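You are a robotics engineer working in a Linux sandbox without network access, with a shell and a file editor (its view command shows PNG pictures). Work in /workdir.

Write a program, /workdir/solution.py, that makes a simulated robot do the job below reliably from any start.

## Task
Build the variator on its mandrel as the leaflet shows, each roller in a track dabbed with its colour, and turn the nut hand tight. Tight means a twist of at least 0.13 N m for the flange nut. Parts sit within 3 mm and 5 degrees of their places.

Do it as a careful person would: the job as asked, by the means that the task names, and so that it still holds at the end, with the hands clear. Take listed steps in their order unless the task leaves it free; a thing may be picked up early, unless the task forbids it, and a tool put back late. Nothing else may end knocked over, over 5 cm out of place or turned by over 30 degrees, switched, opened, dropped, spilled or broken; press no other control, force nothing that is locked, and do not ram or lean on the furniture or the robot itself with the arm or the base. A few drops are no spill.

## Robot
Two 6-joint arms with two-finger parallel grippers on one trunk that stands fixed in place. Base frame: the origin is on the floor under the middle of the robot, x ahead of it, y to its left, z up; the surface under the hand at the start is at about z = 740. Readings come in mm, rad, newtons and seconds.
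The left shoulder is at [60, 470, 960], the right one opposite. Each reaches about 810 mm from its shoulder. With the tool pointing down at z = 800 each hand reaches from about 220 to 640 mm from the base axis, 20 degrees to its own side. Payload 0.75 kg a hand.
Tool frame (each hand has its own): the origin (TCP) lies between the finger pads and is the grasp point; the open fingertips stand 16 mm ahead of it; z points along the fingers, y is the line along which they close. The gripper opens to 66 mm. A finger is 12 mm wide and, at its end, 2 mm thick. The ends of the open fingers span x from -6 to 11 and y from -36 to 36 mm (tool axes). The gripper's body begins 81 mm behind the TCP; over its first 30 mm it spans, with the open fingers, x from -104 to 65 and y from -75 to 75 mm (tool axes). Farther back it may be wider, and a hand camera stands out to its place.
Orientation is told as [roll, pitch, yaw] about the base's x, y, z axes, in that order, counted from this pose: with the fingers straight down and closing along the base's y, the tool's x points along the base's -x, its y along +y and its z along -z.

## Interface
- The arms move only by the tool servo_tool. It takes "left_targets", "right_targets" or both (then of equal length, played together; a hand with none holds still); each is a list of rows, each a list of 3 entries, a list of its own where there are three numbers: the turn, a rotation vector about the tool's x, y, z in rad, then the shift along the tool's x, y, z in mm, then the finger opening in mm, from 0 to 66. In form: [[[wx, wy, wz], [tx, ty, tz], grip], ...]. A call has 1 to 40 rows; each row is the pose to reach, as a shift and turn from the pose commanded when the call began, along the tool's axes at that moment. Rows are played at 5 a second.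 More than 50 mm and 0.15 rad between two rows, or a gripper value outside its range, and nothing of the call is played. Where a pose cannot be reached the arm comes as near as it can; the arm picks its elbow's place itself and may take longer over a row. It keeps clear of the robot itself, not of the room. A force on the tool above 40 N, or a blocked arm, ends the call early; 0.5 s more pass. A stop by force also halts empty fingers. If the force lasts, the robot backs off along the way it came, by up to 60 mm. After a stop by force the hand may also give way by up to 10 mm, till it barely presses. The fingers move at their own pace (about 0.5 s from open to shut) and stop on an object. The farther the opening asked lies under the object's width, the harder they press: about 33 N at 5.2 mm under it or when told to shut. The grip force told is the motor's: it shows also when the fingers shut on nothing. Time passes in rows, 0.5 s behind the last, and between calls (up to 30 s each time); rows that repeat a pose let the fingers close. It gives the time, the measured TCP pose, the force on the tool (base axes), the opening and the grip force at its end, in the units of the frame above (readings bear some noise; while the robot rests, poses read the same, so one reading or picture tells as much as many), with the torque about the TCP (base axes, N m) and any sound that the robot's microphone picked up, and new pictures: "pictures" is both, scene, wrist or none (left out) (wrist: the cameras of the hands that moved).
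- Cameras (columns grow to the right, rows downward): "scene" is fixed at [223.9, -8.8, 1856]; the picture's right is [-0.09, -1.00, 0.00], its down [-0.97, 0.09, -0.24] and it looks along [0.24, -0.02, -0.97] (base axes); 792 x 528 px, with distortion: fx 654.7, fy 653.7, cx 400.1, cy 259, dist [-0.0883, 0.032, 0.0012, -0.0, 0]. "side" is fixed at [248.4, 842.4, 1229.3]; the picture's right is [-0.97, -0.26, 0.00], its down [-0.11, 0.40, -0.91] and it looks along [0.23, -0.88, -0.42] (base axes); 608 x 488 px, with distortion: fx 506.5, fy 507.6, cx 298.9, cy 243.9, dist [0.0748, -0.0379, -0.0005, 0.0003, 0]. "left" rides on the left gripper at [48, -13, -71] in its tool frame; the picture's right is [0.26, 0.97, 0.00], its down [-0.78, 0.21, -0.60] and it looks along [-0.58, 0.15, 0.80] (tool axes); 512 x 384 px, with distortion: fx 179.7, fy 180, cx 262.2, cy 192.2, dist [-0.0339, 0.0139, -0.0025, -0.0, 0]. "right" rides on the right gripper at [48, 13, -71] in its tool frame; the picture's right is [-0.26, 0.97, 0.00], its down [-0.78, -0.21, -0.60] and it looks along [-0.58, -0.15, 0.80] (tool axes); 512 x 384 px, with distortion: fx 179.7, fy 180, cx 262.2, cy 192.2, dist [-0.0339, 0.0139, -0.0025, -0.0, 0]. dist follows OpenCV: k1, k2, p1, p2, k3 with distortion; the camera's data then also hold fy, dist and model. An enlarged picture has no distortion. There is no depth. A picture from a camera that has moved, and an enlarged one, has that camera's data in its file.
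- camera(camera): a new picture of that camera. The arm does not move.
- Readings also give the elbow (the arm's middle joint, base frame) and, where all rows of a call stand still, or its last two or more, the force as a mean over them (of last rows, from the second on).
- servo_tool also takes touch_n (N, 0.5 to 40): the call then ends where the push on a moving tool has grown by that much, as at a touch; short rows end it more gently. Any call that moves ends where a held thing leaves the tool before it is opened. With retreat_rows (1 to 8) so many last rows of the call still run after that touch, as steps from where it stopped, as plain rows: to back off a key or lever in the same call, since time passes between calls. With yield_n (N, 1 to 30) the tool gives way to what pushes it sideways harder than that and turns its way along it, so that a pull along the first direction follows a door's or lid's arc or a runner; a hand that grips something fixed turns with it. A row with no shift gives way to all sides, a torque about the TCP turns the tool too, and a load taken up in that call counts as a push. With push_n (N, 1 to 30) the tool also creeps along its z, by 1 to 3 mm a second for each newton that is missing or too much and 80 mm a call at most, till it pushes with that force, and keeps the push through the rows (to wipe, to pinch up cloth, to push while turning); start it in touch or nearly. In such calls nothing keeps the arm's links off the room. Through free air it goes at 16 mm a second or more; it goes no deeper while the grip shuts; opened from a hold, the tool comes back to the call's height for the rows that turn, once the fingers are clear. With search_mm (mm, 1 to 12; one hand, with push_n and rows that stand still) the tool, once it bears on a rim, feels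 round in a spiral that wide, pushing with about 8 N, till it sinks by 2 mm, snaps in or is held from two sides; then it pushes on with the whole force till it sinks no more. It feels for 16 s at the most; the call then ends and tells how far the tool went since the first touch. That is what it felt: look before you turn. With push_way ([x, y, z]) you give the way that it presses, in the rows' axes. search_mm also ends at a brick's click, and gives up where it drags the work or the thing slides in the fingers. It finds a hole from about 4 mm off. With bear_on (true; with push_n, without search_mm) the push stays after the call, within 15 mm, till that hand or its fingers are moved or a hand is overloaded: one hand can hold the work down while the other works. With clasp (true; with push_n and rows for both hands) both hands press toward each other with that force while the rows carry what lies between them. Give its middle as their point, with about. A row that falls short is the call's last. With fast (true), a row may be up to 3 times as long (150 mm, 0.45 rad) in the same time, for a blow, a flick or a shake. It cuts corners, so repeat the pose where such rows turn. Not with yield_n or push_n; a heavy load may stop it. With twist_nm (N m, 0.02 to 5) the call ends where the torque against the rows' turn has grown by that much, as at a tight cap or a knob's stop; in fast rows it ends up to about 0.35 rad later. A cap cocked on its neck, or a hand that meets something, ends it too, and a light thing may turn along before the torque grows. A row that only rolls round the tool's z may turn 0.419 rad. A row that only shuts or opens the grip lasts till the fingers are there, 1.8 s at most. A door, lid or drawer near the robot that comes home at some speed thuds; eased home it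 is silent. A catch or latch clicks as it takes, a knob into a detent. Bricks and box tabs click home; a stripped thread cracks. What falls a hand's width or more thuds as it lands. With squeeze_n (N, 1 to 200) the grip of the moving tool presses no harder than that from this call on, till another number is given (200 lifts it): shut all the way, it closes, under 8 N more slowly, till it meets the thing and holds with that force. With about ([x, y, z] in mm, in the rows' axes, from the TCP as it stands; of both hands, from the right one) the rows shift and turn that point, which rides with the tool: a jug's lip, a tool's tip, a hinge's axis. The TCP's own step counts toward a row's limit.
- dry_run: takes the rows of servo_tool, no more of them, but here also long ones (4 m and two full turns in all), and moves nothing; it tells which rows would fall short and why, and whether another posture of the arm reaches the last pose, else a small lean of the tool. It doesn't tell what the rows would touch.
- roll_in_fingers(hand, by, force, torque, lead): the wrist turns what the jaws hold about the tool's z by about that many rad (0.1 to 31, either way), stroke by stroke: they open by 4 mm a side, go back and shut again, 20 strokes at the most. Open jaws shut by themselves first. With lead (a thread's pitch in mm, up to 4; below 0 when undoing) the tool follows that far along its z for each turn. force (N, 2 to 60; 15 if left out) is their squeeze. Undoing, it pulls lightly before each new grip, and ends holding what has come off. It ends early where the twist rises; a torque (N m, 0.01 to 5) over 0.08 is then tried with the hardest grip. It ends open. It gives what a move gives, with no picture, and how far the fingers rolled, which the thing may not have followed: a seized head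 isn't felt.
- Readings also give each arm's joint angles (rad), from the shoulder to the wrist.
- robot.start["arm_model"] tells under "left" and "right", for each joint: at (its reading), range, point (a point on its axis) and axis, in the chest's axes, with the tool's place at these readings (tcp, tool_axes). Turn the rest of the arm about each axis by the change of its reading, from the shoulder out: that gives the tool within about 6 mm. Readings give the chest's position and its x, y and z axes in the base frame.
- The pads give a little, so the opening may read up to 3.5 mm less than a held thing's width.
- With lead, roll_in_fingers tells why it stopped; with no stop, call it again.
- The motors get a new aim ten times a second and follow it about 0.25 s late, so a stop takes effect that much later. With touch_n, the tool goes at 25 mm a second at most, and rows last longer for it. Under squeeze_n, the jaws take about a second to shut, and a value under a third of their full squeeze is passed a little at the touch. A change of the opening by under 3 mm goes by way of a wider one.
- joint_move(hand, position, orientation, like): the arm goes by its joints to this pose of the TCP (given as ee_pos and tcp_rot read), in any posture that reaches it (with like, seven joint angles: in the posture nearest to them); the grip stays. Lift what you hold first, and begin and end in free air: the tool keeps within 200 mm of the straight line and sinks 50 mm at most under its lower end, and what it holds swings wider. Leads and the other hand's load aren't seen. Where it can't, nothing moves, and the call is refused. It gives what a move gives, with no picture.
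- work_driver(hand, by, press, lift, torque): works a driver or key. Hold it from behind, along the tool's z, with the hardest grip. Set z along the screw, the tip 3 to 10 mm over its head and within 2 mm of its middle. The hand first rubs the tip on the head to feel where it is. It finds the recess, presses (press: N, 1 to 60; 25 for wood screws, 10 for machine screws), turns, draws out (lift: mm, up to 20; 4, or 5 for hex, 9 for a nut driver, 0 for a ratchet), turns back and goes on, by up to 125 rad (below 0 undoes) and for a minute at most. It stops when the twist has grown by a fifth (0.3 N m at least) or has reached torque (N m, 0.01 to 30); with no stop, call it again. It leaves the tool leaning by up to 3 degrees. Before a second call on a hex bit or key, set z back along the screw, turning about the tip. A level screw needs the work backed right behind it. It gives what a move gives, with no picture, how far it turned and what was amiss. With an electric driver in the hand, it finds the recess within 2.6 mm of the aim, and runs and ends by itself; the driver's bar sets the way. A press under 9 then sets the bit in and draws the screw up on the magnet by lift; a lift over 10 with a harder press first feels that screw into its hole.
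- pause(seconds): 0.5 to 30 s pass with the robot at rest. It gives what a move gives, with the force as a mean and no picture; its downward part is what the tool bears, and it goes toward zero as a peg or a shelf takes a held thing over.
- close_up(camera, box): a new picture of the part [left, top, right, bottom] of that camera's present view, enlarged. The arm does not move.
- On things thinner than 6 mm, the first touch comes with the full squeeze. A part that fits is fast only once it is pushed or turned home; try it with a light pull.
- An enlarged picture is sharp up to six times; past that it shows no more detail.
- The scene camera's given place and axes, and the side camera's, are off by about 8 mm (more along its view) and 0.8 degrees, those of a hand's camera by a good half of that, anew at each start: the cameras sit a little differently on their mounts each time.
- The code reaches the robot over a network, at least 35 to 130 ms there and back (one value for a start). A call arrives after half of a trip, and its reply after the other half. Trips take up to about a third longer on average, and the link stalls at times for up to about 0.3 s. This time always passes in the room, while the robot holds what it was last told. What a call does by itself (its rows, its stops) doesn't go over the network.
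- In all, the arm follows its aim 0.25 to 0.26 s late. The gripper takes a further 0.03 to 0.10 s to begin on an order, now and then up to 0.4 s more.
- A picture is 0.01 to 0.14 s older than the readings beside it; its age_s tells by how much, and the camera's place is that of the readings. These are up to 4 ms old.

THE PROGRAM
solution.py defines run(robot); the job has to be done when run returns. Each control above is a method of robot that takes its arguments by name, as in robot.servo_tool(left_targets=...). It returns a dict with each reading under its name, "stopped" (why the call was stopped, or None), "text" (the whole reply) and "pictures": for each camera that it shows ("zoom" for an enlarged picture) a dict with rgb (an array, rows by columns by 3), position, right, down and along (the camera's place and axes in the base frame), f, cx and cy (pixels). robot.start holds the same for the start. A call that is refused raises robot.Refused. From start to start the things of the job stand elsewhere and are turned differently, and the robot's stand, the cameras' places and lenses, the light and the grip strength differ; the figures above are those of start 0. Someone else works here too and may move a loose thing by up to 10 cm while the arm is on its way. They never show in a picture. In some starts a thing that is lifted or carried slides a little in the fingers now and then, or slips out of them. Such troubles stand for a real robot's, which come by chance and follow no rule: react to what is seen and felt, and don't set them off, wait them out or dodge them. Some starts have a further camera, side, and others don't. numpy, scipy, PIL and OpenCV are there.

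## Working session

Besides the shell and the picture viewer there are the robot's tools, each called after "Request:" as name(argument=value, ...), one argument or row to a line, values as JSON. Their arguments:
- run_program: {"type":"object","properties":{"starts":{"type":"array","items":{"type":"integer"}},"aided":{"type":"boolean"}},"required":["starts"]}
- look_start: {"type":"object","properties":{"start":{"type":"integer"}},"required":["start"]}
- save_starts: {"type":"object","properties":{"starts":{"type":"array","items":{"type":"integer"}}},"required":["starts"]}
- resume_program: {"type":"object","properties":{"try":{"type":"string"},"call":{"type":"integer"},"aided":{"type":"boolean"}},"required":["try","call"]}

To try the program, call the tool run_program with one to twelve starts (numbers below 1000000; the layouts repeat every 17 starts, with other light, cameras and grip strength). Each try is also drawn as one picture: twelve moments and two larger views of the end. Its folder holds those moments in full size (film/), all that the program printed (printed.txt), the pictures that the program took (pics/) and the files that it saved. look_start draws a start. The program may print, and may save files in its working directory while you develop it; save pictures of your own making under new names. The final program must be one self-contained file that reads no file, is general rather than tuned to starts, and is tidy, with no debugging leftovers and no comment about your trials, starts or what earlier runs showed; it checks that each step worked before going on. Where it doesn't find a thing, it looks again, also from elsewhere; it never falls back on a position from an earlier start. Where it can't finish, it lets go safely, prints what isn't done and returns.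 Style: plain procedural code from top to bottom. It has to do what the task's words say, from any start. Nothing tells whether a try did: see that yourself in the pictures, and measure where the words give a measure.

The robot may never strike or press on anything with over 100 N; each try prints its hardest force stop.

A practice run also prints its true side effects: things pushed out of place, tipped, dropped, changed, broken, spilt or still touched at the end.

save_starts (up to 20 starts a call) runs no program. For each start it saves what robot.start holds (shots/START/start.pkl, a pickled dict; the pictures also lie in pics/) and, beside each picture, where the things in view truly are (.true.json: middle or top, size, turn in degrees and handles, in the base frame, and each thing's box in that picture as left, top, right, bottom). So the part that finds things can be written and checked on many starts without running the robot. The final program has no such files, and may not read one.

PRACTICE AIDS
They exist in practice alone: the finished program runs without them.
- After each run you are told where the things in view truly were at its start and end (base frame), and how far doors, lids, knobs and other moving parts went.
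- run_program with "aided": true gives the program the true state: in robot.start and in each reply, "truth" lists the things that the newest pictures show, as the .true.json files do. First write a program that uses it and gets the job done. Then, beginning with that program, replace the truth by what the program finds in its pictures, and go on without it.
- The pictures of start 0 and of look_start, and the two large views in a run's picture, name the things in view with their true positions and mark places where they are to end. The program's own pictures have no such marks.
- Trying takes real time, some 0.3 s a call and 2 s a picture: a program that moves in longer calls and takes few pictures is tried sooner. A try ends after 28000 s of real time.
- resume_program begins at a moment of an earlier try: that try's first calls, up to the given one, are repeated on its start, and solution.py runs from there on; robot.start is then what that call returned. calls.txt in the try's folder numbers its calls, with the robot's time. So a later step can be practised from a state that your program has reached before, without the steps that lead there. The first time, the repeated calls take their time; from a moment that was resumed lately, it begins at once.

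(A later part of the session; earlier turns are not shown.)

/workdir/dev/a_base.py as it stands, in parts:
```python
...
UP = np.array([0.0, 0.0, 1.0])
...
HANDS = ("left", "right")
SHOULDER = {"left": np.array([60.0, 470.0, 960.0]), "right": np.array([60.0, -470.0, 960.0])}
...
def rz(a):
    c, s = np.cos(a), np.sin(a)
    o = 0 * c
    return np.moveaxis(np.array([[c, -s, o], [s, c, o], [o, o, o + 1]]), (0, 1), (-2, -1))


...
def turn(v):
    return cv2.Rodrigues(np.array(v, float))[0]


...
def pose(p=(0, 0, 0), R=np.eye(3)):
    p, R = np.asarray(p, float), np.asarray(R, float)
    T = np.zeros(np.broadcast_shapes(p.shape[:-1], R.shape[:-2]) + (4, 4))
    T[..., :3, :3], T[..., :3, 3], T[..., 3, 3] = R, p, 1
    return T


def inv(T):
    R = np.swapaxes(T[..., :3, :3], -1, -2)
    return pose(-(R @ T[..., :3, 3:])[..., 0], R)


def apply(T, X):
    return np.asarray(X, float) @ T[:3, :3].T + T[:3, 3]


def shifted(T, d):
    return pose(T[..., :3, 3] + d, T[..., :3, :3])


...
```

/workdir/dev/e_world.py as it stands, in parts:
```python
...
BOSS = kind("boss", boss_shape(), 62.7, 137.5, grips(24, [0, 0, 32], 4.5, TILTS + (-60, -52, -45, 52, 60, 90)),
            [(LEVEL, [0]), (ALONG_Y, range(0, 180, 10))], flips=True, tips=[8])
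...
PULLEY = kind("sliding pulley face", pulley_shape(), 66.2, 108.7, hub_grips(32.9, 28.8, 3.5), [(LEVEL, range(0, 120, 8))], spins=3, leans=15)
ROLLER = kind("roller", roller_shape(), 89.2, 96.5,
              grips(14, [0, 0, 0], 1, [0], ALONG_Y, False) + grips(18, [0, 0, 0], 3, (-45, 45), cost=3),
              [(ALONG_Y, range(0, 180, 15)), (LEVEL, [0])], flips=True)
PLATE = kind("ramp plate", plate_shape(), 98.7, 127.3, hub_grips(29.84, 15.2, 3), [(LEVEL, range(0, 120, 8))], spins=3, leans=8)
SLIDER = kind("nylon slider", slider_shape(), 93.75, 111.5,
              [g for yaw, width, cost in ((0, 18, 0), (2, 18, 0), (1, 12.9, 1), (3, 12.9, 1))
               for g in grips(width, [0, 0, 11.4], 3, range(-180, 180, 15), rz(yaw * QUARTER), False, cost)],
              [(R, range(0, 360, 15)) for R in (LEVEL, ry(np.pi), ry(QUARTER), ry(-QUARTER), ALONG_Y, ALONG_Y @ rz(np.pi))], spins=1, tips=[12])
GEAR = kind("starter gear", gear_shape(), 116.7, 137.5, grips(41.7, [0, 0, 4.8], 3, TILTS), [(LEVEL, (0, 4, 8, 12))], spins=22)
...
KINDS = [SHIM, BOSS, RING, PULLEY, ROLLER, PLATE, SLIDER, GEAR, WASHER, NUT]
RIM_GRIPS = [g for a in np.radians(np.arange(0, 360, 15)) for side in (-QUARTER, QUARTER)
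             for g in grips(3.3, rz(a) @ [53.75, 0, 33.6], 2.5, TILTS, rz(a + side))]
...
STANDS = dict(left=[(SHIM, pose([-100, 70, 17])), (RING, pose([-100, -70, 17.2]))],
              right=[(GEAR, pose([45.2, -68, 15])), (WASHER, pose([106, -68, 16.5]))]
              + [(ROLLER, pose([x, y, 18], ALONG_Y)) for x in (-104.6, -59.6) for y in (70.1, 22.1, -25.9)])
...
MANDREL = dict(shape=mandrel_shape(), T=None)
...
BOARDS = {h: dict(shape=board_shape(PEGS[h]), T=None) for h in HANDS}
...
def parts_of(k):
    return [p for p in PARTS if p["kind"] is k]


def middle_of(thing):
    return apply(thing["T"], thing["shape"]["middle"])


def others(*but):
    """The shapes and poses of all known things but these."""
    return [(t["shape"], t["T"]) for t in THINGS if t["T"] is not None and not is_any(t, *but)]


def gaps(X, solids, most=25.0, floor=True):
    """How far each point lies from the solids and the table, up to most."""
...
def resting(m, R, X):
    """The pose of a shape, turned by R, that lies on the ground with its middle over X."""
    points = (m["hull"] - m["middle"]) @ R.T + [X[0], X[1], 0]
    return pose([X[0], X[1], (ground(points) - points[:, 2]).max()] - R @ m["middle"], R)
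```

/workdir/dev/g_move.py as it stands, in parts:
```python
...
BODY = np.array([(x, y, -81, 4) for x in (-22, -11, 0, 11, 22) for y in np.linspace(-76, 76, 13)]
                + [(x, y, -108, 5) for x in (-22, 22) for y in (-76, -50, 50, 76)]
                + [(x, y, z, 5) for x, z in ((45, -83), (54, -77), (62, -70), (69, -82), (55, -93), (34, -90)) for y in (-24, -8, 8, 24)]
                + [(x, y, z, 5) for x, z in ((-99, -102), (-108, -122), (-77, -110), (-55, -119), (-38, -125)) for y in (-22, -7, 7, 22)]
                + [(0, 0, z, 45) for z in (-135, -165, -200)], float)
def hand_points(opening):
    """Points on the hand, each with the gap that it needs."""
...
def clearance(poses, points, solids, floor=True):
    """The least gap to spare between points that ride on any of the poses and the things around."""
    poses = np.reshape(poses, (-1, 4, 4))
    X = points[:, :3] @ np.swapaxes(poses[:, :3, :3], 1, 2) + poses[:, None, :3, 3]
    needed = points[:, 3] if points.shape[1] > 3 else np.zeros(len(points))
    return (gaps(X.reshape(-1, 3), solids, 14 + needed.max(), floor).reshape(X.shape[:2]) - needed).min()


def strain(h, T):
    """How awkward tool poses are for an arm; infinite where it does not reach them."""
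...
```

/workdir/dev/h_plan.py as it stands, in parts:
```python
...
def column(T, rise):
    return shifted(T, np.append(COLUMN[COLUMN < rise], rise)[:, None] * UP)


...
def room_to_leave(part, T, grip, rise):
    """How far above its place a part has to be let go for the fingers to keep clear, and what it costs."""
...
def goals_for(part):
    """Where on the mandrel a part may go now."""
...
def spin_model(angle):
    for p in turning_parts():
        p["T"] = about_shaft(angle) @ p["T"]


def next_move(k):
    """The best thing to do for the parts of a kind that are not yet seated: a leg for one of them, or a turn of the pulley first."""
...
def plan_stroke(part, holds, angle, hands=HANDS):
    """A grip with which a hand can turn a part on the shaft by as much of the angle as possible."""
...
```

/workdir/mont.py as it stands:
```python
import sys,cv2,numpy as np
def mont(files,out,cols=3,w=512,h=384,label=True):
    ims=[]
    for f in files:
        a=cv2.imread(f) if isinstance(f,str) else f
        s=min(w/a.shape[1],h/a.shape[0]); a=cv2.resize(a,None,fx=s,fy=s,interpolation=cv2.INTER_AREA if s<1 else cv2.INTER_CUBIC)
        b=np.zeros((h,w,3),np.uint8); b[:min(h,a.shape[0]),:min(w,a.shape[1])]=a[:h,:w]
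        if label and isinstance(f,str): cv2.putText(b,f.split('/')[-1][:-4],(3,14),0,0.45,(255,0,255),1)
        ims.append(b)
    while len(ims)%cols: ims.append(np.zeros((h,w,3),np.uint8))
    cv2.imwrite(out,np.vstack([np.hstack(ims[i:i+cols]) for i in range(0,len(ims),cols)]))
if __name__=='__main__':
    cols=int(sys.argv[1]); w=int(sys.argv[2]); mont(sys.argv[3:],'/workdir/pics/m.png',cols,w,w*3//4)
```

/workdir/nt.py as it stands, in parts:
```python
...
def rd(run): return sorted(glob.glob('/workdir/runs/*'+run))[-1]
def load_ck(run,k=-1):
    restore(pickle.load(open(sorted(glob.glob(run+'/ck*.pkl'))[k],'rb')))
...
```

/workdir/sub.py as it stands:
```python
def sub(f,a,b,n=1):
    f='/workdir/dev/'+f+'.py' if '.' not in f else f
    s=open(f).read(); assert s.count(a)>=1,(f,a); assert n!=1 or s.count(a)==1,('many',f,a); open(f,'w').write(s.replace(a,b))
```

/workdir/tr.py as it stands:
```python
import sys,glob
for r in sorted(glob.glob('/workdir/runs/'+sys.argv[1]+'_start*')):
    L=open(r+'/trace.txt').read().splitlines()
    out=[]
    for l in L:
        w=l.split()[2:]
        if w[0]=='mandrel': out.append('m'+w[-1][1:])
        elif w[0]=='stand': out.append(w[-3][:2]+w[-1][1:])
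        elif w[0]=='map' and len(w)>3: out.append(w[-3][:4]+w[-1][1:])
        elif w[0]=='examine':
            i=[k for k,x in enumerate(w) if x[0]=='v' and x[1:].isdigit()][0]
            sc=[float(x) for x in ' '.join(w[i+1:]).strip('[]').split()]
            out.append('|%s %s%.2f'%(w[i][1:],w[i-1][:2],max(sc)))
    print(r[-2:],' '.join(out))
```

View /workdir/pics/m.png

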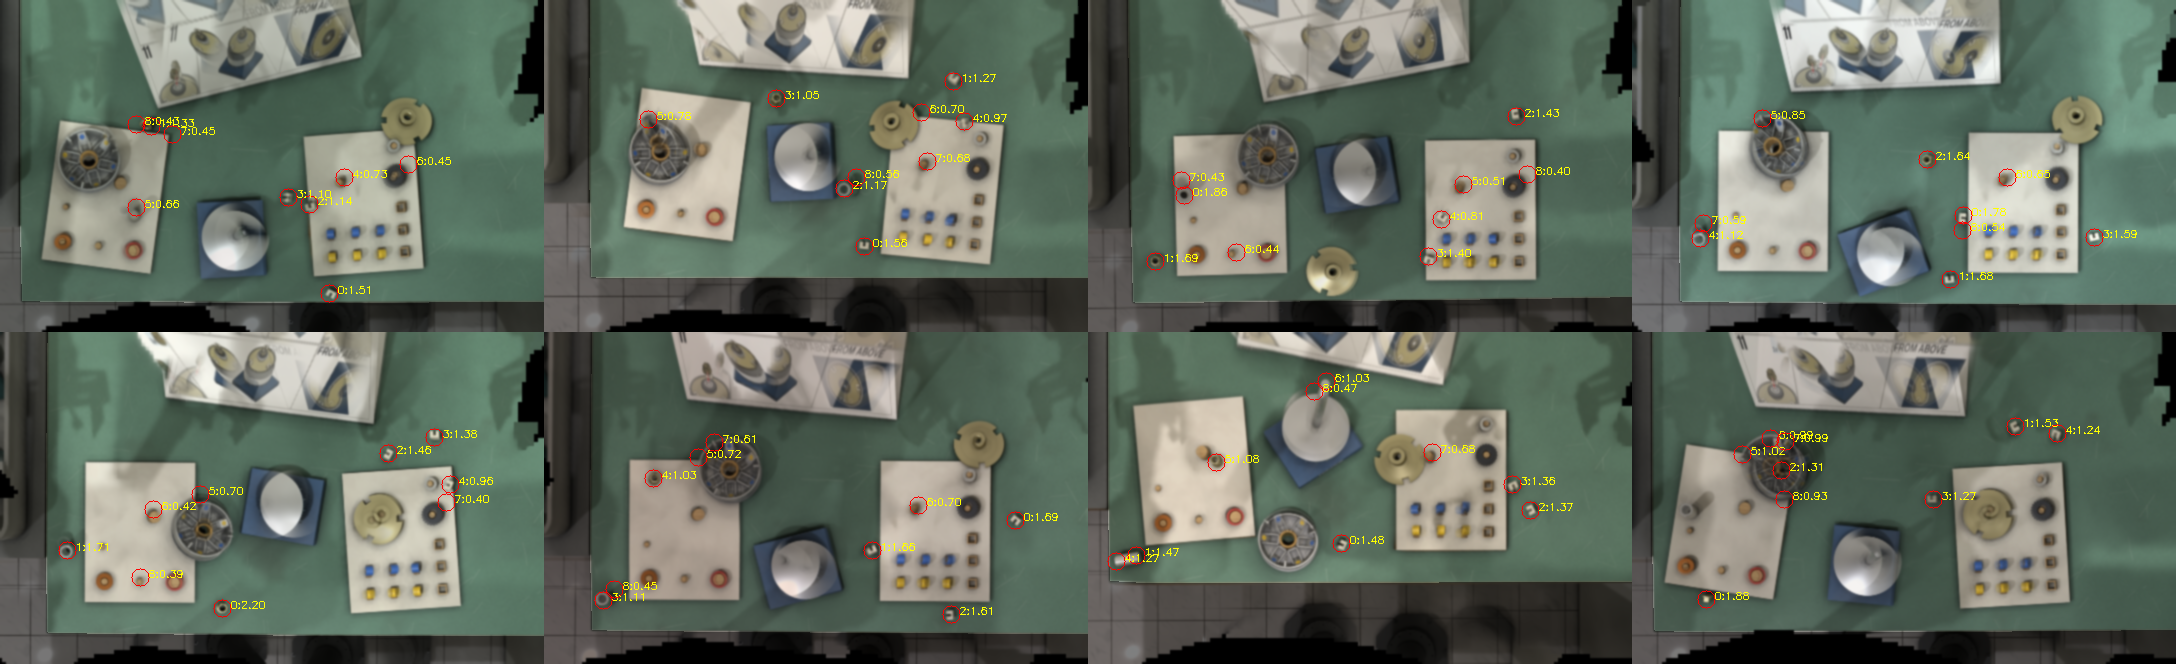

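Request:
run_program(
  starts=[45,46,47,48,49,50,51,52,59],
  aided=true,
)

```text
start 45: the program ran to its end; ended at 184 s after 104 calls; force stops 0; side effects: none; picture: runs/018_start45/film.png
truly, at the start (base frame, mm): variator mandrel middle [466.0, 61.0, 809.0], turned -17.0 degrees; copper shim middle [432.0, 393.0, 758.0], turned -97.0 degrees; pulley boss middle [340.0, 331.0, 763.0], turned 107.0 degrees; red restrictor ring middle [415.0, 254.0, 759.0], turned -97.0 degrees; sliding pulley face middle [615.0, 313.0, 771.0], turned 6.0 degrees; yellow roller middle [398.0, -118.0, 758.0], turned 180.0 degrees; blue roller middle [443.0, -118.0, 758.0], turned 180.0 degrees; yellow roller middle [398.0, -166.0, 758.0], turned 180.0 degrees; blue roller middle [443.0, -166.0, 758.0], turned 180.0 degrees; yellow roller middle [398.0, -214.0, 758.0], turned 180.0 degrees; blue roller middle [443.0, -214.0, 758.0], turned 180.0 degrees; ramp plate middle [691.0, -292.0, 754.0], turned -115.0 degrees; nylon slider middle [342.0, -99.0, 747.0], turned 114.0 degrees; nylon slider middle [616.0, -62.0, 749.0], turned -45.0 degrees; nylon slider middle [434.0, -66.0, 746.0], turned -104.0 degrees; starter gear middle [548.0, -256.0, 758.0], turned -90.0 degrees
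truly, at the end (base frame, mm): variator mandrel middle [466.0, 61.0, 809.0], turned -17.0 degrees; copper shim middle [432.0, 393.0, 758.0], turned -97.0 degrees; pulley boss middle [340.0, 331.0, 763.0], turned 107.0 degrees; red restrictor ring middle [415.0, 254.0, 759.0], turned -97.0 degrees; sliding pulley face middle [615.0, 313.0, 771.0], turned 6.0 degrees; yellow roller middle [398.0, -118.0, 758.0], turned 180.0 degrees; blue roller middle [443.0, -118.0, 758.0], turned 180.0 degrees; yellow roller middle [398.0, -166.0, 758.0], turned 180.0 degrees; blue roller middle [443.0, -166.0, 758.0], turned 180.0 degrees; yellow roller middle [398.0, -214.0, 758.0], turned 180.0 degrees; blue roller middle [443.0, -214.0, 758.0], turned 180.0 degrees; ramp plate middle [691.0, -292.0, 754.0], turned -115.0 degrees; nylon slider middle [342.0, -99.0, 747.0], turned 114.0 degrees; nylon slider middle [616.0, -62.0, 749.0], turned -45.0 degrees; nylon slider middle [434.0, -66.0, 746.0], turned -104.0 degrees; starter gear middle [548.0, -256.0, 758.0], turned -90.0 degrees
[]

start 46: the program ran to its end; ended at 121 s after 83 calls; force stops 0; side effects: none; picture: runs/018_start46/film.png
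truly, at the start (base frame, mm): variator mandrel middle [330.0, 91.0, 809.0], turned -6.0 degrees; copper shim middle [367.0, 386.0, 758.0], turned -92.0 degrees; pulley boss middle [520.0, 399.0, 772.0], turned -4.0 degrees; red restrictor ring middle [362.0, 246.0, 759.0], turned -92.0 degrees; sliding pulley face middle [525.0, 219.0, 771.0], turned -161.0 degrees; yellow roller middle [332.0, -151.0, 758.0], turned -179.0 degrees; blue roller middle [377.0, -150.0, 758.0], turned -179.0 degrees; yellow roller middle [333.0, -199.0, 758.0], turned -179.0 degrees; blue roller middle [378.0, -198.0, 758.0], turned -179.0 degrees; yellow roller middle [334.0, -247.0, 758.0], turned -179.0 degrees; blue roller middle [379.0, -246.0, 758.0], turned -179.0 degrees; ramp plate middle [341.0, -389.0, 749.0], turned 15.0 degrees; nylon slider middle [286.0, -6.0, 747.0], turned -31.0 degrees; nylon slider middle [567.0, -233.0, 756.0], turned -114.0 degrees; nylon slider middle [603.0, -22.0, 747.0], turned 140.0 degrees; starter gear middle [484.0, -287.0, 758.0], turned -89.0 degrees
truly, at the end (base frame, mm): variator mandrel middle [330.0, 91.0, 809.0], turned -6.0 degrees; copper shim middle [367.0, 386.0, 758.0], turned -92.0 degrees; pulley boss middle [520.0, 399.0, 772.0], turned -4.0 degrees; red restrictor ring middle [362.0, 246.0, 759.0], turned -92.0 degrees; sliding pulley face middle [525.0, 219.0, 771.0], turned -161.0 degrees; yellow roller middle [332.0, -151.0, 758.0], turned -179.0 degrees; blue roller middle [377.0, -150.0, 758.0], turned -179.0 degrees; yellow roller middle [333.0, -199.0, 758.0], turned -179.0 degrees; blue roller middle [378.0, -198.0, 758.0], turned -179.0 degrees; yellow roller middle [334.0, -247.0, 758.0], turned -179.0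 degrees; blue roller middle [379.0, -246.0, 758.0], turned -179.0 degrees; ramp plate middle [341.0, -389.0, 749.0], turned 15.0 degrees; nylon slider middle [286.0, -6.0, 747.0], turned -31.0 degrees; nylon slider middle [567.0, -233.0, 756.0], turned -114.0 degrees; nylon slider middle [603.0, -22.0, 747.0], turned 140.0 degrees; starter gear middle [484.0, -287.0, 758.0], turned -89.0 degrees
[]

start 47: the program ran to its end; ended at 125 s after 83 calls; force stops 0; side effects: none; picture: runs/018_start47/film.png
truly, at the start (base frame, mm): variator mandrel middle [358.0, 22.0, 809.0], turned 1.0 degrees; copper shim middle [381.0, 330.0, 758.0], turned -101.0 degrees; pulley boss middle [413.0, 234.0, 772.0], turned 172.0 degrees; red restrictor ring middle [353.0, 193.0, 759.0], turned -101.0 degrees; sliding pulley face middle [550.0, 175.0, 771.0], turned 56.0 degrees; yellow roller middle [347.0, -152.0, 758.0], turned 172.0 degrees; blue roller middle [391.0, -158.0, 758.0], turned 172.0 degrees; yellow roller middle [340.0, -199.0, 758.0], turned 172.0 degrees; blue roller middle [384.0, -206.0, 758.0], turned 172.0 degrees; yellow roller middle [333.0, -247.0, 758.0], turned 172.0 degrees; blue roller middle [377.0, -253.0, 758.0], turned 172.0 degrees; ramp plate middle [488.0, -201.0, 764.0], turned -98.0 degrees; nylon slider middle [631.0, -281.0, 747.0], turned -13.0 degrees; nylon slider middle [411.0, -277.0, 756.0], turned 29.0 degrees; nylon slider middle [564.0, -288.0, 756.0], turned -177.0 degrees; starter gear middle [475.0, -310.0, 758.0], turned -98.0 degrees
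truly, at the end (base frame, mm): variator mandrel middle [358.0, 22.0, 809.0], turned 1.0 degrees; copper shim middle [381.0, 330.0, 758.0], turned -101.0 degrees; pulley boss middle [413.0, 234.0, 772.0], turned 172.0 degrees; red restrictor ring middle [353.0, 193.0, 759.0], turned -101.0 degrees; sliding pulley face middle [550.0, 175.0, 771.0], turned 56.0 degrees; yellow roller middle [347.0, -152.0, 758.0], turned 172.0 degrees; blue roller middle [391.0, -158.0, 758.0], turned 172.0 degrees; yellow roller middle [340.0, -199.0, 758.0], turned 172.0 degrees; blue roller middle [384.0, -206.0, 758.0], turned 172.0 degrees; yellow roller middle [333.0, -247.0, 758.0], turned 172.0 degrees; blue roller middle [377.0, -253.0, 758.0], turned 172.0 degrees; ramp plate middle [488.0, -201.0, 764.0], turned -98.0 degrees; nylon slider middle [631.0, -281.0, 747.0], turned -13.0 degrees; nylon slider middle [411.0, -277.0, 756.0], turned 29.0 degrees; nylon slider middle [564.0, -288.0, 756.0], turned -177.0 degrees; starter gear middle [475.0, -310.0, 758.0], turned -98.0 degrees
[]

start 48: the program ran to its end; ended at 114 s after 83 calls; force stops 0; side effects: none; picture: runs/018_start48/film.png
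truly, at the start (base frame, mm): variator mandrel middle [566.0, 46.0, 809.0], turned -171.0 degrees; copper shim middle [433.0, 355.0, 758.0], turned -90.0 degrees; pulley boss middle [341.0, 357.0, 763.0], turned 31.0 degrees; red restrictor ring middle [432.0, 215.0, 759.0], turned -90.0 degrees; sliding pulley face middle [550.0, 402.0, 770.0], turned -109.0 degrees; yellow roller middle [398.0, -168.0, 758.0], turned -180.0 degrees; blue roller middle [443.0, -168.0, 758.0], turned -180.0 degrees; yellow roller middle [398.0, -216.0, 758.0], turned -180.0 degrees; blue roller middle [443.0, -216.0, 758.0], turned -180.0 degrees; yellow roller middle [398.0, -264.0, 758.0], turned -180.0 degrees; blue roller middle [443.0, -264.0, 758.0], turned -180.0 degrees; ramp plate middle [627.0, -208.0, 758.0], turned 10.0 degrees; nylon slider middle [437.0, -356.0, 747.0], turned -91.0 degrees; nylon slider middle [585.0, -91.0, 747.0], turned -136.0 degrees; nylon slider middle [631.0, -72.0, 747.0], turned 44.0 degrees; starter gear middle [548.0, -306.0, 758.0], turned -90.0 degrees
truly, at the end (base frame, mm): variator mandrel middle [566.0, 46.0, 809.0], turned -171.0 degrees; copper shim middle [433.0, 355.0, 758.0], turned -90.0 degrees; pulley boss middle [341.0, 357.0, 763.0], turned 31.0 degrees; red restrictor ring middle [432.0, 215.0, 759.0], turned -90.0 degrees; sliding pulley face middle [550.0, 402.0, 770.0], turned -109.0 degrees; yellow roller middle [398.0, -168.0, 758.0], turned -180.0 degrees; blue roller middle [443.0, -168.0, 758.0], turned -180.0 degrees; yellow roller middle [398.0, -216.0, 758.0], turned -180.0 degrees; blue roller middle [443.0, -216.0, 758.0], turned -180.0 degrees; yellow roller middle [398.0, -264.0, 758.0], turned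 -180.0 degrees; blue roller middle [443.0, -264.0, 758.0], turned -180.0 degrees; ramp plate middle [627.0, -208.0, 758.0], turned 10.0 degrees; nylon slider middle [437.0, -356.0, 747.0], turned -91.0 degrees; nylon slider middle [585.0, -91.0, 747.0], turned -136.0 degrees; nylon slider middle [631.0, -72.0, 747.0], turned 44.0 degrees; starter gear middle [548.0, -306.0, 758.0], turned -90.0 degrees
[]

start 49: the program ran to its end; ended at 117 s after 83 calls; force stops 0; side effects: none; picture: runs/018_start49/film.png
truly, at the start (base frame, mm): variator mandrel middle [463.0, 112.0, 809.0], turned -90.0 degrees; copper shim middle [367.0, 480.0, 758.0], turned -94.0 degrees; pulley boss middle [308.0, 34.0, 763.0], turned -38.0 degrees; red restrictor ring middle [357.0, 341.0, 759.0], turned -94.0 degrees; sliding pulley face middle [514.0, 310.0, 771.0], turned -5.0 degrees; yellow roller middle [362.0, -94.0, 758.0], turned 180.0 degrees; blue roller middle [407.0, -94.0, 758.0], turned 180.0 degrees; yellow roller middle [362.0, -142.0, 758.0], turned 180.0 degrees; blue roller middle [407.0, -142.0, 758.0], turned 180.0 degrees; yellow roller middle [362.0, -190.0, 758.0], turned 180.0 degrees; blue roller middle [407.0, -190.0, 758.0], turned 180.0 degrees; ramp plate middle [389.0, -338.0, 749.0], turned 144.0 degrees; nylon slider middle [332.0, -151.0, 756.0], turned -169.0 degrees; nylon slider middle [288.0, -85.0, 747.0], turned -79.0 degrees; nylon slider middle [414.0, 11.0, 747.0], turned 60.0 degrees; starter gear middle [512.0, -232.0, 758.0], turned -90.0 degrees
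truly, at the end (base frame, mm): variator mandrel middle [463.0, 112.0, 809.0], turned -90.0 degrees; copper shim middle [367.0, 480.0, 758.0], turned -94.0 degrees; pulley boss middle [308.0, 34.0, 763.0], turned -38.0 degrees; red restrictor ring middle [357.0, 341.0, 759.0], turned -94.0 degrees; sliding pulley face middle [514.0, 310.0, 771.0], turned -5.0 degrees; yellow roller middle [362.0, -94.0, 758.0], turned 180.0 degrees; blue roller middle [407.0, -94.0, 758.0], turned 180.0 degrees; yellow roller middle [362.0, -142.0, 758.0], turned 180.0 degrees; blue roller middle [407.0, -142.0, 758.0], turned 180.0 degrees; yellow roller middle [362.0, -190.0, 758.0], turned 180.0 degrees; blue roller middle [407.0, -190.0, 758.0], turned 180.0 degrees; ramp plate middle [389.0, -338.0, 749.0], turned 144.0 degrees; nylon slider middle [332.0, -151.0, 756.0], turned -169.0 degrees; nylon slider middle [288.0, -85.0, 747.0], turned -79.0 degrees; nylon slider middle [414.0, 11.0, 747.0], turned 60.0 degrees; starter gear middle [512.0, -232.0, 758.0], turned -90.0 degrees
[]

start 50: the program ran to its end; ended at 112 s after 83 calls; force stops 0; side effects: none; picture: runs/018_start50/film.png
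truly, at the start (base frame, mm): variator mandrel middle [529.0, -37.0, 809.0], turned -68.0 degrees; copper shim middle [392.0, 278.0, 758.0], turned -89.0 degrees; pulley boss middle [393.0, 352.0, 763.0], turned -21.0 degrees; red restrictor ring middle [394.0, 138.0, 759.0], turned -89.0 degrees; sliding pulley face middle [564.0, 267.0, 771.0], turned -99.0 degrees; yellow roller middle [329.0, -241.0, 758.0], turned -175.0 degrees; blue roller middle [374.0, -237.0, 758.0], turned -175.0 degrees; yellow roller middle [333.0, -289.0, 758.0], turned -175.0 degrees; blue roller middle [378.0, -285.0, 758.0], turned -175.0 degrees; yellow roller middle [337.0, -337.0, 758.0], turned -175.0 degrees; blue roller middle [382.0, -333.0, 758.0], turned -175.0 degrees; ramp plate middle [616.0, -336.0, 754.0], turned -79.0 degrees; nylon slider middle [567.0, -184.0, 756.0], turned 102.0 degrees; nylon slider middle [413.0, -63.0, 747.0], turned -64.0 degrees; nylon slider middle [366.0, -135.0, 747.0], turned -112.0 degrees; starter gear middle [490.0, -366.0, 758.0], turned -85.0 degrees
truly, at the end (base frame, mm): variator mandrel middle [529.0, -37.0, 809.0], turned -68.0 degrees; copper shim middle [392.0, 278.0, 758.0], turned -89.0 degrees; pulley boss middle [393.0, 352.0, 763.0], turned -21.0 degrees; red restrictor ring middle [394.0, 138.0, 759.0], turned -89.0 degrees; sliding pulley face middle [564.0, 267.0, 771.0], turned -99.0 degrees; yellow roller middle [329.0, -241.0, 758.0], turned -175.0 degrees; blue roller middle [374.0, -237.0, 758.0], turned -175.0 degrees; yellow roller middle [333.0, -289.0, 758.0], turned -175.0 degrees; blue roller middle [378.0, -285.0, 758.0], turned -175.0 degrees; yellow roller middle [337.0, -337.0, 758.0], turned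 -175.0 degrees; blue roller middle [382.0, -333.0, 758.0], turned -175.0 degrees; ramp plate middle [616.0, -336.0, 754.0], turned -79.0 degrees; nylon slider middle [567.0, -184.0, 756.0], turned 102.0 degrees; nylon slider middle [413.0, -63.0, 747.0], turned -64.0 degrees; nylon slider middle [366.0, -135.0, 747.0], turned -112.0 degrees; starter gear middle [490.0, -366.0, 758.0], turned -85.0 degrees
[]

start 51: the program ran to its end; ended at 154 s after 95 calls; force stops 0; side effects: none; picture: runs/018_start51/film.png
truly, at the start (base frame, mm): variator mandrel middle [533.0, 18.0, 809.0], turned -151.0 degrees; copper shim middle [374.0, 309.0, 758.0], turned -86.0 degrees; pulley boss middle [537.0, 346.0, 772.0], turned 48.0 degrees; red restrictor ring middle [384.0, 170.0, 759.0], turned -86.0 degrees; sliding pulley face middle [593.0, 228.0, 771.0], turned -95.0 degrees; yellow roller middle [383.0, -160.0, 758.0], turned -180.0 degrees; blue roller middle [428.0, -160.0, 758.0], turned -180.0 degrees; yellow roller middle [383.0, -208.0, 758.0], turned -180.0 degrees; blue roller middle [428.0, -208.0, 758.0], turned -180.0 degrees; yellow roller middle [383.0, -256.0, 758.0], turned -180.0 degrees; blue roller middle [428.0, -256.0, 758.0], turned -180.0 degrees; ramp plate middle [366.0, -383.0, 754.0], turned 72.0 degrees; nylon slider middle [600.0, -388.0, 747.0], turned 100.0 degrees; nylon slider middle [311.0, -89.0, 747.0], turned 126.0 degrees; nylon slider middle [563.0, -363.0, 747.0], turned -116.0 degrees; starter gear middle [533.0, -298.0, 758.0], turned -90.0 degrees
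truly, at the end (base frame, mm): variator mandrel middle [533.0, 18.0, 809.0], turned -151.0 degrees; copper shim middle [374.0, 309.0, 758.0], turned -86.0 degrees; pulley boss middle [537.0, 346.0, 772.0], turned 48.0 degrees; red restrictor ring middle [384.0, 170.0, 759.0], turned -86.0 degrees; sliding pulley face middle [593.0, 228.0, 771.0], turned -95.0 degrees; yellow roller middle [383.0, -160.0, 758.0], turned -180.0 degrees; blue roller middle [428.0, -160.0, 758.0], turned -180.0 degrees; yellow roller middle [383.0, -208.0, 758.0], turned -180.0 degrees; blue roller middle [428.0, -208.0, 758.0], turned -180.0 degrees; yellow roller middle [383.0, -256.0, 758.0], turned -180.0 degrees; blue roller middle [428.0, -256.0, 758.0], turned -180.0 degrees; ramp plate middle [366.0, -383.0, 754.0], turned 72.0 degrees; nylon slider middle [600.0, -388.0, 747.0], turned 100.0 degrees; nylon slider middle [311.0, -89.0, 747.0], turned 126.0 degrees; nylon slider middle [563.0, -363.0, 747.0], turned -116.0 degrees; starter gear middle [533.0, -298.0, 758.0], turned -90.0 degrees
[]

start 52: the program ran to its end; ended at 218 s after 121 calls; force stops 0; side effects: none; picture: runs/018_start52/film.png
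truly, at the start (base frame, mm): variator mandrel middle [652.0, 136.0, 809.0], turned 91.0 degrees; copper shim middle [431.0, 468.0, 758.0], turned -89.0 degrees; pulley boss middle [527.0, 197.0, 763.0], turned -114.0 degrees; red restrictor ring middle [435.0, 328.0, 759.0], turned -89.0 degrees; sliding pulley face middle [480.0, 68.0, 762.0], turned 163.0 degrees; yellow roller middle [448.0, -83.0, 758.0], turned -177.0 degrees; blue roller middle [493.0, -81.0, 758.0], turned -177.0 degrees; yellow roller middle [450.0, -131.0, 758.0], turned -177.0 degrees; blue roller middle [495.0, -129.0, 758.0], turned -177.0 degrees; yellow roller middle [452.0, -179.0, 758.0], turned -177.0 degrees; blue roller middle [497.0, -177.0, 758.0], turned -177.0 degrees; ramp plate middle [641.0, -33.0, 758.0], turned 38.0 degrees; nylon slider middle [397.0, -133.0, 746.0], turned 34.0 degrees; nylon slider middle [727.0, -201.0, 747.0], turned 53.0 degrees; nylon slider middle [386.0, -93.0, 746.0], turned -172.0 degrees; starter gear middle [603.0, -215.0, 758.0], turned -87.0 degrees
truly, at the end (base frame, mm): variator mandrel middle [652.0, 136.0, 809.0], turned 91.0 degrees; copper shim middle [431.0, 468.0, 758.0], turned -89.0 degrees; pulley boss middle [594.0, 253.0, 763.0], turned -114.0 degrees; red restrictor ring middle [435.0, 328.0, 759.0], turned -89.0 degrees; sliding pulley face middle [480.0, 68.0, 762.0], turned 163.0 degrees; yellow roller middle [448.0, -83.0, 758.0], turned -177.0 degrees; blue roller middle [493.0, -81.0, 758.0], turned -177.0 degrees; yellow roller middle [450.0, -131.0, 758.0], turned -177.0 degrees; blue roller middle [495.0, -129.0, 758.0], turned -177.0 degrees; yellow roller middle [452.0, -179.0, 758.0], turned -177.0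 degrees; blue roller middle [497.0, -177.0, 758.0], turned -177.0 degrees; ramp plate middle [641.0, -33.0, 758.0], turned 38.0 degrees; nylon slider middle [397.0, -133.0, 746.0], turned 34.0 degrees; nylon slider middle [727.0, -201.0, 747.0], turned 53.0 degrees; nylon slider middle [386.0, -93.0, 746.0], turned -172.0 degrees; starter gear middle [603.0, -215.0, 758.0], turned -87.0 degrees
['boss']

start 59: the program ran to its end; ended at 124 s after 83 calls; force stops 0; side effects: none; picture: runs/018_start59/film.png
truly, at the start (base frame, mm): variator mandrel middle [377.0, 86.0, 809.0], turned -75.0 degrees; copper shim middle [353.0, 382.0, 758.0], turned -90.0 degrees; pulley boss middle [312.0, 464.0, 763.0], turned 138.0 degrees; red restrictor ring middle [353.0, 242.0, 759.0], turned -90.0 degrees; sliding pulley face middle [563.0, 218.0, 771.0], turned -88.0 degrees; yellow roller middle [348.0, -118.0, 758.0], turned 180.0 degrees; blue roller middle [393.0, -118.0, 758.0], turned 180.0 degrees; yellow roller middle [348.0, -166.0, 758.0], turned 180.0 degrees; blue roller middle [393.0, -166.0, 758.0], turned 180.0 degrees; yellow roller middle [348.0, -214.0, 758.0], turned 180.0 degrees; blue roller middle [393.0, -214.0, 758.0], turned 180.0 degrees; ramp plate middle [628.0, -274.0, 754.0], turned -52.0 degrees; nylon slider middle [413.0, -61.0, 747.0], turned 23.0 degrees; nylon slider middle [286.0, -219.0, 747.0], turned 94.0 degrees; nylon slider middle [476.0, -349.0, 747.0], turned 142.0 degrees; starter gear middle [498.0, -256.0, 758.0], turned -90.0 degrees
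truly, at the end (base frame, mm): variator mandrel middle [377.0, 86.0, 809.0], turned -75.0 degrees; copper shim middle [353.0, 382.0, 758.0], turned -90.0 degrees; pulley boss middle [312.0, 464.0, 763.0], turned 138.0 degrees; red restrictor ring middle [353.0, 242.0, 759.0], turned -90.0 degrees; sliding pulley face middle [563.0, 218.0, 771.0], turned -88.0 degrees; yellow roller middle [348.0, -118.0, 758.0], turned 180.0 degrees; blue roller middle [393.0, -118.0, 758.0], turned 180.0 degrees; yellow roller middle [348.0, -166.0, 758.0], turned 180.0 degrees; blue roller middle [393.0, -166.0, 758.0], turned 180.0 degrees; yellow roller middle [348.0, -214.0, 758.0], turned 180.0 degrees; blue roller middle [393.0, -214.0, 758.0], turned 180.0 degrees; ramp plate middle [628.0, -274.0, 754.0], turned -52.0 degrees; nylon slider middle [413.0, -61.0, 747.0], turned 23.0 degrees; nylon slider middle [286.0, -219.0, 747.0], turned 94.0 degrees; nylon slider middle [476.0, -349.0, 747.0], turned 142.0 degrees; starter gear middle [498.0, -256.0, 758.0], turned -90.0 degrees
[]
```

```bash
cd /workdir; python3 tr.py 018 | cut -c1-400
cat > p1.py <<'EOF'
from nt import *
import dv
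RUNS={0:'018_start51',1:'018_start52',2:'015_start36',3:'017_start37',4:'017_start38',5:'017_start39',6:'017_start40',7:'017_start41',8:'018_start59',9:'017_start43',10:'017_start44',11:'018_start45',12:'018_start46',13:'018_start47',14:'018_start48',15:'018_start49',16:'018_start50'}
def setup(L):
    load_ck(rd(RUNS[L]))
    if L==1: parts_of(BOSS)[0]['T']=pose([528.5,206,740])
    if L==4: parts_of(GEAR)[0]['T']=BOARDS['right']['T']@STANDS['right'][0][1]
    if L==10: parts_of(PULLEY)[0]['T']=pose([567,295,749])
    if L==7: parts_of(SLIDER)[2]['T']=pose(apply(BOARDS['right']['T'],[104,-94,9]),rz(np.radians(67)))
def tl(leg,T):
    R=(T@leg['grip']['G'])[:3,:3]; return int(round(np.degrees(np.arctan2(R[2,0],-R[2,2]))))
if __name__=='__main__':
  for L in map(int,sys.argv[1:]):
    setup(L); print('layout',L); t00=time.process_time()
    for k in KINDS:
        out=[]; t0=time.process_time()
        while any(not p['seated'] for p in parts_of(k)) and len(out)<25:
            m=next_move(k)
            if not np.isfinite(m['cost']): out.append('FAIL'); 
            if not np.isfinite(m['cost']):
                p=[p for p in parts_of(k) if not p['seated']][0]; p['T']=goals_for(p)[0]; p['seated']=True
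            elif 'turn' in m:
                face=parts_of(PULLEY if k is ROLLER else PLATE)[0]
                try: s=plan_stroke(face,RIM_GRIPS if k is ROLLER else PLATE['grips'],m['turn']); out.append('turn%s%d/%d'%(s['hand'][0],np.degrees(s['angle']),np.degrees(m['turn']))); spin_model(s['angle'])
                except Setback: out.append('NOTURN'); spin_model(m['turn'])
                continue
            else:
                p=m['part']; out.append('%s%s(%d>%d c%.0f%s%s)'%(m['hand'][0],'H' if m['home'] else 's',tl(m,p['T']),tl(m,m['to']),m['cost'],' l%d'%m['lift'] if m['lift'] else '',' o%.0f'%(m['opening']-m['grip']['width']) if m['opening']-m['grip']['width']<11 else '')); p['T']=m['to']; p['seated']=m['home']
                if not m['home']:
                    R=p['T'][:3,:3]
                    if R[2,2]>0.7: R=turn(np.cross(R[:,2],UP)/max(1e-9,np.linalg.norm(np.cross(R[:,2],UP)))*np.arccos(min(1,R[2,2])))@R
                    p['T']=resting(p['shape'],R,middle_of(p))
            if k is PULLEY: p['dabs']=['blue','yellow']*3
        print('  ',k['name'][-6:],' '.join(out),'[%.0fs]'%(time.process_time()-t0))
EOF
python3 p1.py 2 0
```

```text
45 m.78 m.81 m.84 m.76 m.71 m.71 m.76 m.81 sh.95 ri.78 ge.39 wa.62 ro.67 ro.71 ro.56 ro.66 ro.72 ro.68 face.68 plat.77 |47 sl0.85 |48 sl0.73 |49 sl0.68 |50 nu0.78 |51 bo0.61 |52 ge0.01 |53 ge0.04 |54 ge0.18 |55 ge0.35 |56 ge0.08 |57 ge0.46 |58 ge0.12 |59 ge0.76
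46 m.79 m.76 m.8 m.77 m.73 m.79 m.74 m.75 sh.78 ri.8 ge.57 wa.76 ro.69 ro.61 ro.65 ro.66 ro.62 ro.72 face.75 plat.81 |47 sl0.75 |48 sl0.74 |49 sl0.91 |50 nu0.79 |51 bo0.71
47 m.81 m.8 m.76 m.81 m.81 m.76 m.75 m.71 sh.76 ri.87 ge.54 wa.77 ro.72 ro.6 ro.64 ro.68 ro.53 ro.68 face.72 plat.72 |47 sl0.82 |48 sl0.77 |49 sl0.91 |50 bo0.78 |51 nu0.67
48 m.72 m.74 m.74 m.82 m.73 m.7 m.8 m.72 sh.9 ri.78 ge.56 wa.68 ro.68 ro.63 ro.76 ro.71 ro.68 ro.73 face.74 plat.72 |47 sl0.79 |48 sl0.74 |49 sl0.82 |50 nu0.73 |51 bo0.65
49 m.85 m.81 m.84 m.77 m.73 m.75 m.75 m.73 sh.81 ri.83 ge.48 wa.64 ro.72 ro.72 ro.6 ro.68 ro.58 ro.68 face.79 plat.81 |47 sl0.73 |48 sl0.79 |49 sl0.73 |50 bo0.72 |51 nu0.81
50 m.72 m.77 m.74 m.74 m.76 m.68 m.73 m.72 sh.82 ri.85 ge.53 wa.74 ro.62 ro.71 ro.63 ro.6 ro.68 ro.64 face.77 plat.79 |47 sl0.88 |48 sl0.85 |49 sl0.78 |50 nu0.80 |51 bo0.61
51 m.72 m.77 m.79 m.78 m.76 m.67 m.72 m.69 sh.87 ri.89 ge.51 wa.67 ro.63 ro.57 ro.78 ro.66 ro.7 ro.67 face.75 plat.8 |47 sl0.76 |48 sl0.73 |49 sl0.83 |50 nu0.31 |51 nu0.70 |52 bo0.28 |53 bo0.04 |54 bo0.24 |55 bo0.34 |56 bo0.78
52 m.79 m.7 m.79 m.79 m.2 m.69 m.81 m.81 m.76 sh.86 ri.79 ge.44 wa.64 ro.63 ro.62 ro.58 ro.68 ro.6 ro.68 face.75 plat.8 |48 sl0.80 |49 sl0.83 |50 sl0.78 |51 bo0.17 |52 nu0.76 |53 bo0.09 |54 bo0.07 |55 bo0.23 |56 bo0.12 |57 bo0.09 |58 bo0.12 |59 bo0.24 |60 bo0.13 |61 bo0.08 |62 bo0.12 |63 bo0.17 |64 bo0.30 |65 bo0.33 |66 bo0.23 |67 bo0.27
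59 m.76 m.81 m.79 m.81 m.78 m.78 m.72 m.83 sh.9 ri.83 ge.53 wa.73 ro.74 ro.66 ro.6 ro.64 ro.62 ro.59 face.72 plat.78 |47 sl0.79 |48 sl0.90 |49 sl0.82 |50 nu0.74 |51 bo0.71
layout 2
   r shim lH(15>15 c11 l1) [0s]
   boss lH(-15>-15 c11) [0s]
   d ring lH(0>0 c11 l2) [1s]
   y face lH(-15>-15 c11) [0s]
   roller rs(15>0 c21) lH(0>-15 c11 l3) rs(15>0 c21) lH(0>15 c11 l2) rs(0>0 c21) lH(0>15 c11 l2) rs(0>0 c21) lH(0>15 c11 l2) rs(15>-15 c22) lH(0>15 c12 l2) rs(0>0 c22) lH(0>15 c12 l2) [16s]
    plate rH(-36>-37 c13) [0s]
   slider rH(30>30 c13 l2) rs(-15>-15 c21) lH(0>0 c10) rs(-15>-15 c23) lH(-15>-15 c11 l1) [2s]
   r gear rH(-37>-37 c13) [0s]
   washer rH(-37>-37 c14 l4) [0s]
   ge nut lH(-15>-15 c10) [0s]
layout 0
   r shim lH(30>30 c13 l1) [0s]
   boss lH(-30>-30 c13) [0s]
   d ring lH(-30>-30 c13 l3) [0s]
   y face lH(-30>-30 c13) [0s]
   roller FAIL FAIL FAIL FAIL FAIL FAIL [19s]
    plate rH(-32>-37 c14) [0s]
   slider rH(-30>-30 c13 l2) turnl-88/-103 rH(-30>-30 c13 l2) FAIL [1s]
   r gear rH(-37>-37 c14) [0s]
   washer rH(-37>-37 c15 l4) [0s]
   ge nut lH(30>30 c13) [0s]
```

```bash
cd /workdir; cat > p2.py <<'EOF'
from p1 import *
setup(0)
for k in KINDS[:4]:
    p=parts_of(k)[0]; p['T']=goals_for(p)[0]; p['seated']=True
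p['dabs']=['blue','yellow']*3
c=MANDREL['T'][:3,3]; facing=np.arctan2(*(SHOULDER['left']-c)[1::-1])
p=parts_of(ROLLER)[0]
T=goals_for(p)[0]; spin_model(facing-np.arctan2(*(T[:3,3]-c)[1::-1])); T=goals_for(p)[0]
for g in ROLLER['grips'][:48]:
    U=T@g['G']
    if np.isfinite(strain('left',U)):
        print(tl(dict(grip=g),T),strain('left',U),strain('left',shifted(U,30*UP)),room_to_leave(p,U,g,30))
        for lift in (0,2,4,6):
            pts=np.vstack([hand_points(14),hand_points(21)[:-len(BODY)]]); X=apply(shifted(U,lift*UP),pts[:,:3]); d=gaps(X,others(p),60)-pts[:,3]; i=d.argmin()
            print('   ',lift,d[i].round(1),pts[i],apply(inv(pose(c,rz(facing))),X[i]))
EOF
python3 p2.py
```

```text
-15 1.1728303973201537 1.4660288987426096 (inf, None)
    0 -1.2 [  7.22 -20.81  -3.81   0.86] [ 39.22  20.81 105.69]
    2 -1.2 [  7.22 -20.81  -3.81   0.86] [ 39.22  20.81 107.69]
    4 -1.2 [  7.22 -20.81  -3.81   0.86] [ 39.22  20.81 109.69]
    6 -0.7 [  7.22 -20.81  -3.81   0.86] [ 39.22  20.81 111.69]
-30 0.9155405776269757 0.8046849164896742 (inf, None)
    0 -1.5 [  1.53 -23.55  -9.81   1.08] [ 41.28  23.55 111.09]
    2 -1.4 [  2.06 -20.81  -3.81   0.86] [ 38.74  20.81 107.63]
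    4 -1.4 [  2.06 -20.81  -3.81   0.86] [ 38.74  20.81 109.63]
    6 -0.7 [  2.06 -20.81  -3.81   0.86] [ 38.74  20.81 111.63]
```

```bash
cd /workdir; python3 - <<'EOF'
from sub import sub
sub('h_plan','''    """How far above its place a part has to be let go for the fingers to keep clear, and what it costs."""
    points, around = np.vstack([hand_points(grip["width"]), hand_points(grip["width"] + 7)[:-len(BODY)]]), others(part)
    for lift in range(6):
        if clearance(shifted(T, lift * UP), points, around) > 0:
            if clearance(column(shifted(T, lift * UP), rise), points, around) > 0:
                return 0.3 * lift, lift
            break
    return np.inf, None
''','''    """What it costs to let go of a part at the tool pose T, how far above it that has to be, and how wide the fingers can open."""
    around = others(part)
    for margin, cost in ((4, 0), (1.7, 0.6)):
        points = np.vstack([hand_points(grip["width"]), hand_points(grip["width"] + 2 * margin)[:-len(BODY)]])
        lift = next((z for z in range(6) if clearance(shifted(T, z * UP), points, around) > 0), None)
        if lift is not None and clearance(column(shifted(T, lift * UP), rise), points, around) > 0:
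            return cost + 0.3 * lift, dict(lift=lift, release=grip["width"] + 2 * margin)
    return np.inf, {}
''')
sub('h_plan','cost, lift = room_to_leave(','cost, how = room_to_leave(')
sub('h_plan','checked["leave", e2, g2] = lift','checked["leave", e2, g2] = how')
sub('h_plan','''legs.append(dict(hand=HANDS[i], grip=holds[g], opening=checked["take", s, g], to=ends[e], lift=checked["leave", e, g], home=e < len(goals)))''',
'''legs.append(dict(checked["leave", e, g], hand=HANDS[i], grip=holds[g], opening=checked["take", s, g], to=ends[e], home=e < len(goals)))''')
EOF
(python3 p1.py 0 1 3 4 5 6 7 8 > /tmp/a.txt 2>&1 &) ; python3 p1.py 9 10 11 12 13 14 15 16 > /tmp/b.txt 2>&1; sleep 20; cat /tmp/a.txt /tmp/b.txt | grep -v -e 'r shim' -e 'd ring' | cut -c1-330
```

```text
layout 9
   boss lH(46>-44 c14) [0s]
   y face lH(-37>-37 c13) [0s]
   roller rs(0>-30 c24) lH(-15>-30 c13 l3) rs(-15>-30 c26) lH(-15>-30 c14 l3) turnl-77/-77 rs(0>-45 c26) lH(-15>-30 c13 l3) turnl-55/-59 rs(15>-30 c25) lH(-15>-30 c13 l3) turnl-64/-64 rs(0>-45 c25) lH(-15>-30 c13 l3) turnl-55/-59 rs(0>-30 c24) lH(-15>-30 c13 l3) [9s]
    plate rs(-37>-37 c28) lH(-37>-37 c13) [0s]
   slider lH(30>30 c13 l2) rs(-15>-27 c29) lH(-45>-45 c16 l2) turnl85/85 rs(-15>-27 c26 o8) lH(-30>-30 c13 l2) [1s]
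   r gear rs(-23>-23 c24) lH(-37>-37 c13) [0s]
   washer rs(-30>-30 c29 l4) lH(-37>-37 c16) [0s]
   ge nut FAIL [0s]
layout 10
   boss lH(0>0 c10) [0s]
   y face lH(0>0 c10) [0s]
   roller rH(0>-30 c12 l3) turnl51/51 rH(0>-30 c12 l3) turnl59/59 rH(0>-30 c12 l3) turnl59/59 rH(0>-30 c12 l3) turnl60/60 rH(0>-30 c12 l3) turnl60/60 rH(0>-30 c12 l3) [17s]
    plate rH(-38>-37 c14) [0s]
   slider rH(-30>-30 c13 l2) lH(45>45 c16 l2) rs(-30>-30 c24) lH(0>0 c11) [1s]
   r gear rH(-37>-37 c14) [0s]
   washer rH(-37>-37 c15 l4) [0s]
   ge nut FAIL [0s]
layout 11
   boss lH(-15>-15 c11) [0s]
   y face lH(-15>-15 c10) [0s]
   roller rH(0>-30 c12 l3) rH(0>-30 c14 l3) turnl-79/-79 rH(0>-30 c12 l3) turnr-60/-60 rH(0>-30 c12 l3) turnl-59/-59 rH(0>-30 c12 l3) turnr-59/-59 rH(0>-30 c12 l3) [13s]
    plate rH(-32>-37 c13) [0s]
   slider rH(30>30 c13 l2) FAIL FAIL [2s]
   r gear rH(-37>-37 c13) [0s]
   washer rH(-37>-37 c14 l4) [0s]
   ge nut lH(-15>-15 c11) [0s]
layout 12
   boss lH(0>0 c10) [0s]
   y face lH(0>0 c10) [0s]
   roller rH(0>-15 c12 l2) rH(0>-30 c12 l3) rH(0>-30 c13 l3) rH(0>-30 c13 l3) turnl-80/-80 rH(0>-15 c11 l2) rH(0>-30 c12 l3) [4s]
    plate rH(30>30 c12) [0s]
   slider rH(-15>-15 c11 l1) ls(15>15 c22) lH(0>0 c10) rs(-45>-33 c29) lH(-15>-15 c12 l1) [7s]
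   r gear rH(-23>-23 c12) [0s]
   washer rH(-23>-23 c13 l3) [0s]
   ge nut lH(15>15 c10) [0s]
layout 13
   boss lH(-15>-15 c11) [0s]
   y face lH(-15>-15 c10) [0s]
   roller rH(0>0 c11 l1) rH(0>-15 c12 l2) rH(0>-15 c12 l2) rH(0>-30 c12 l3) rH(0>-30 c12 l3) rH(0>-30 c12 l3) [2s]
    plate rH(-15>-15 c10) [0s]
   slider rH(0>0 c10) rH(-30>-30 c13 l2) turnl87/87 rs(-7>0 c21) rH(0>0 c10) [7s]
   r gear rH(-15>-15 c11) [0s]
   washer rH(-15>-15 c11 l3) [0s]
   ge nut lH(-15>-15 c11) [0s]
layout 14
   boss lH(-37>-37 c13) [0s]
   y face lH(-19>-37 c12) [0s]
   roller rs(15>-30 c24) lH(-15>-30 c13 l3) turnl55/55 rs(0>0 c23) lH(-15>-30 c13 l3) turnl59/59 rs(15>0 c23) lH(-15>-30 c13 l3) turnl59/59 rs(0>0 c23) lH(-15>-30 c13 l3) turnl101/145 rs(0>0 c23) lH(-15>-30 c13 l3) rs(15>0 c24) lH(-15>-30 c14 l3) [24s]
    plate rs(-23>-23 c24) lH(-30>-30 c13) [0s]
   slider turnl-46/-46 rH(-45>-45 c16 l2) rs(-30>-30 c25) lH(-30>-30 c13 l2) rs(-45>-33 c32) lH(45>45 c16 l2) [3s]
   r gear rs(0>0 c23) lH(-30>-30 c13) [0s]
   washer rs(-15>-15 c27 l3) lH(-30>-30 c16) [1s]
   ge nut lH(-37>-37 c13) [0s]
layout 15
   boss lH(-15>-15 c10) [0s]
   y face lH(-15>-15 c10) [0s]
   roller turnl25/25 rH(0>-30 c14 l3) turnl60/60 rH(0>-30 c14 l3) turnl59/59 rH(0>-30 c14 l3) turnl59/59 rH(0>-30 c14 l3) turnl59/59 rH(0>-30 c14 l3) turnl60/60 rH(0>-30 c14 l3) [23s]
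    plate rH(-44>-44 c15) [0s]
   slider lH(-11>-15 c11 l1) turnl30/30 rH(-30>-30 c15 l2) rs(-15>-15 c21) lH(0>0 c10) [6s]
   r gear rH(-44>-44 c15) [0s]
   washer rH(-44>-44 c16 l4) [0s]
   ge nut lH(0>0 c11) [0s]
layout 16
   boss FAIL [1s]
   y face lH(-44>-44 c15) [0s]
   roller rH(0>-15 c12 l2) rH(0>-30 c13 l3) rH(0>-30 c13 l3) turnr80/80 rH(0>-15 c12 l2) rH(0>-30 c13 l3) turnl60/60 rH(0>-15 c12 l2) [7s]
    plate rH(-24>-30 c12) [0s]
   slider rH(-19>-15 c13 l1) rH(-45>-45 c15 l2) turnr-90/-90 rs(0>0 c22) rH(-15>-15 c11 l1) [2s]
   r gear rH(-30>-30 c12) [0s]
   washer rH(-23>-23 c13 l3) [0s]
   ge nut lH(45>45 c15) [0s]
```

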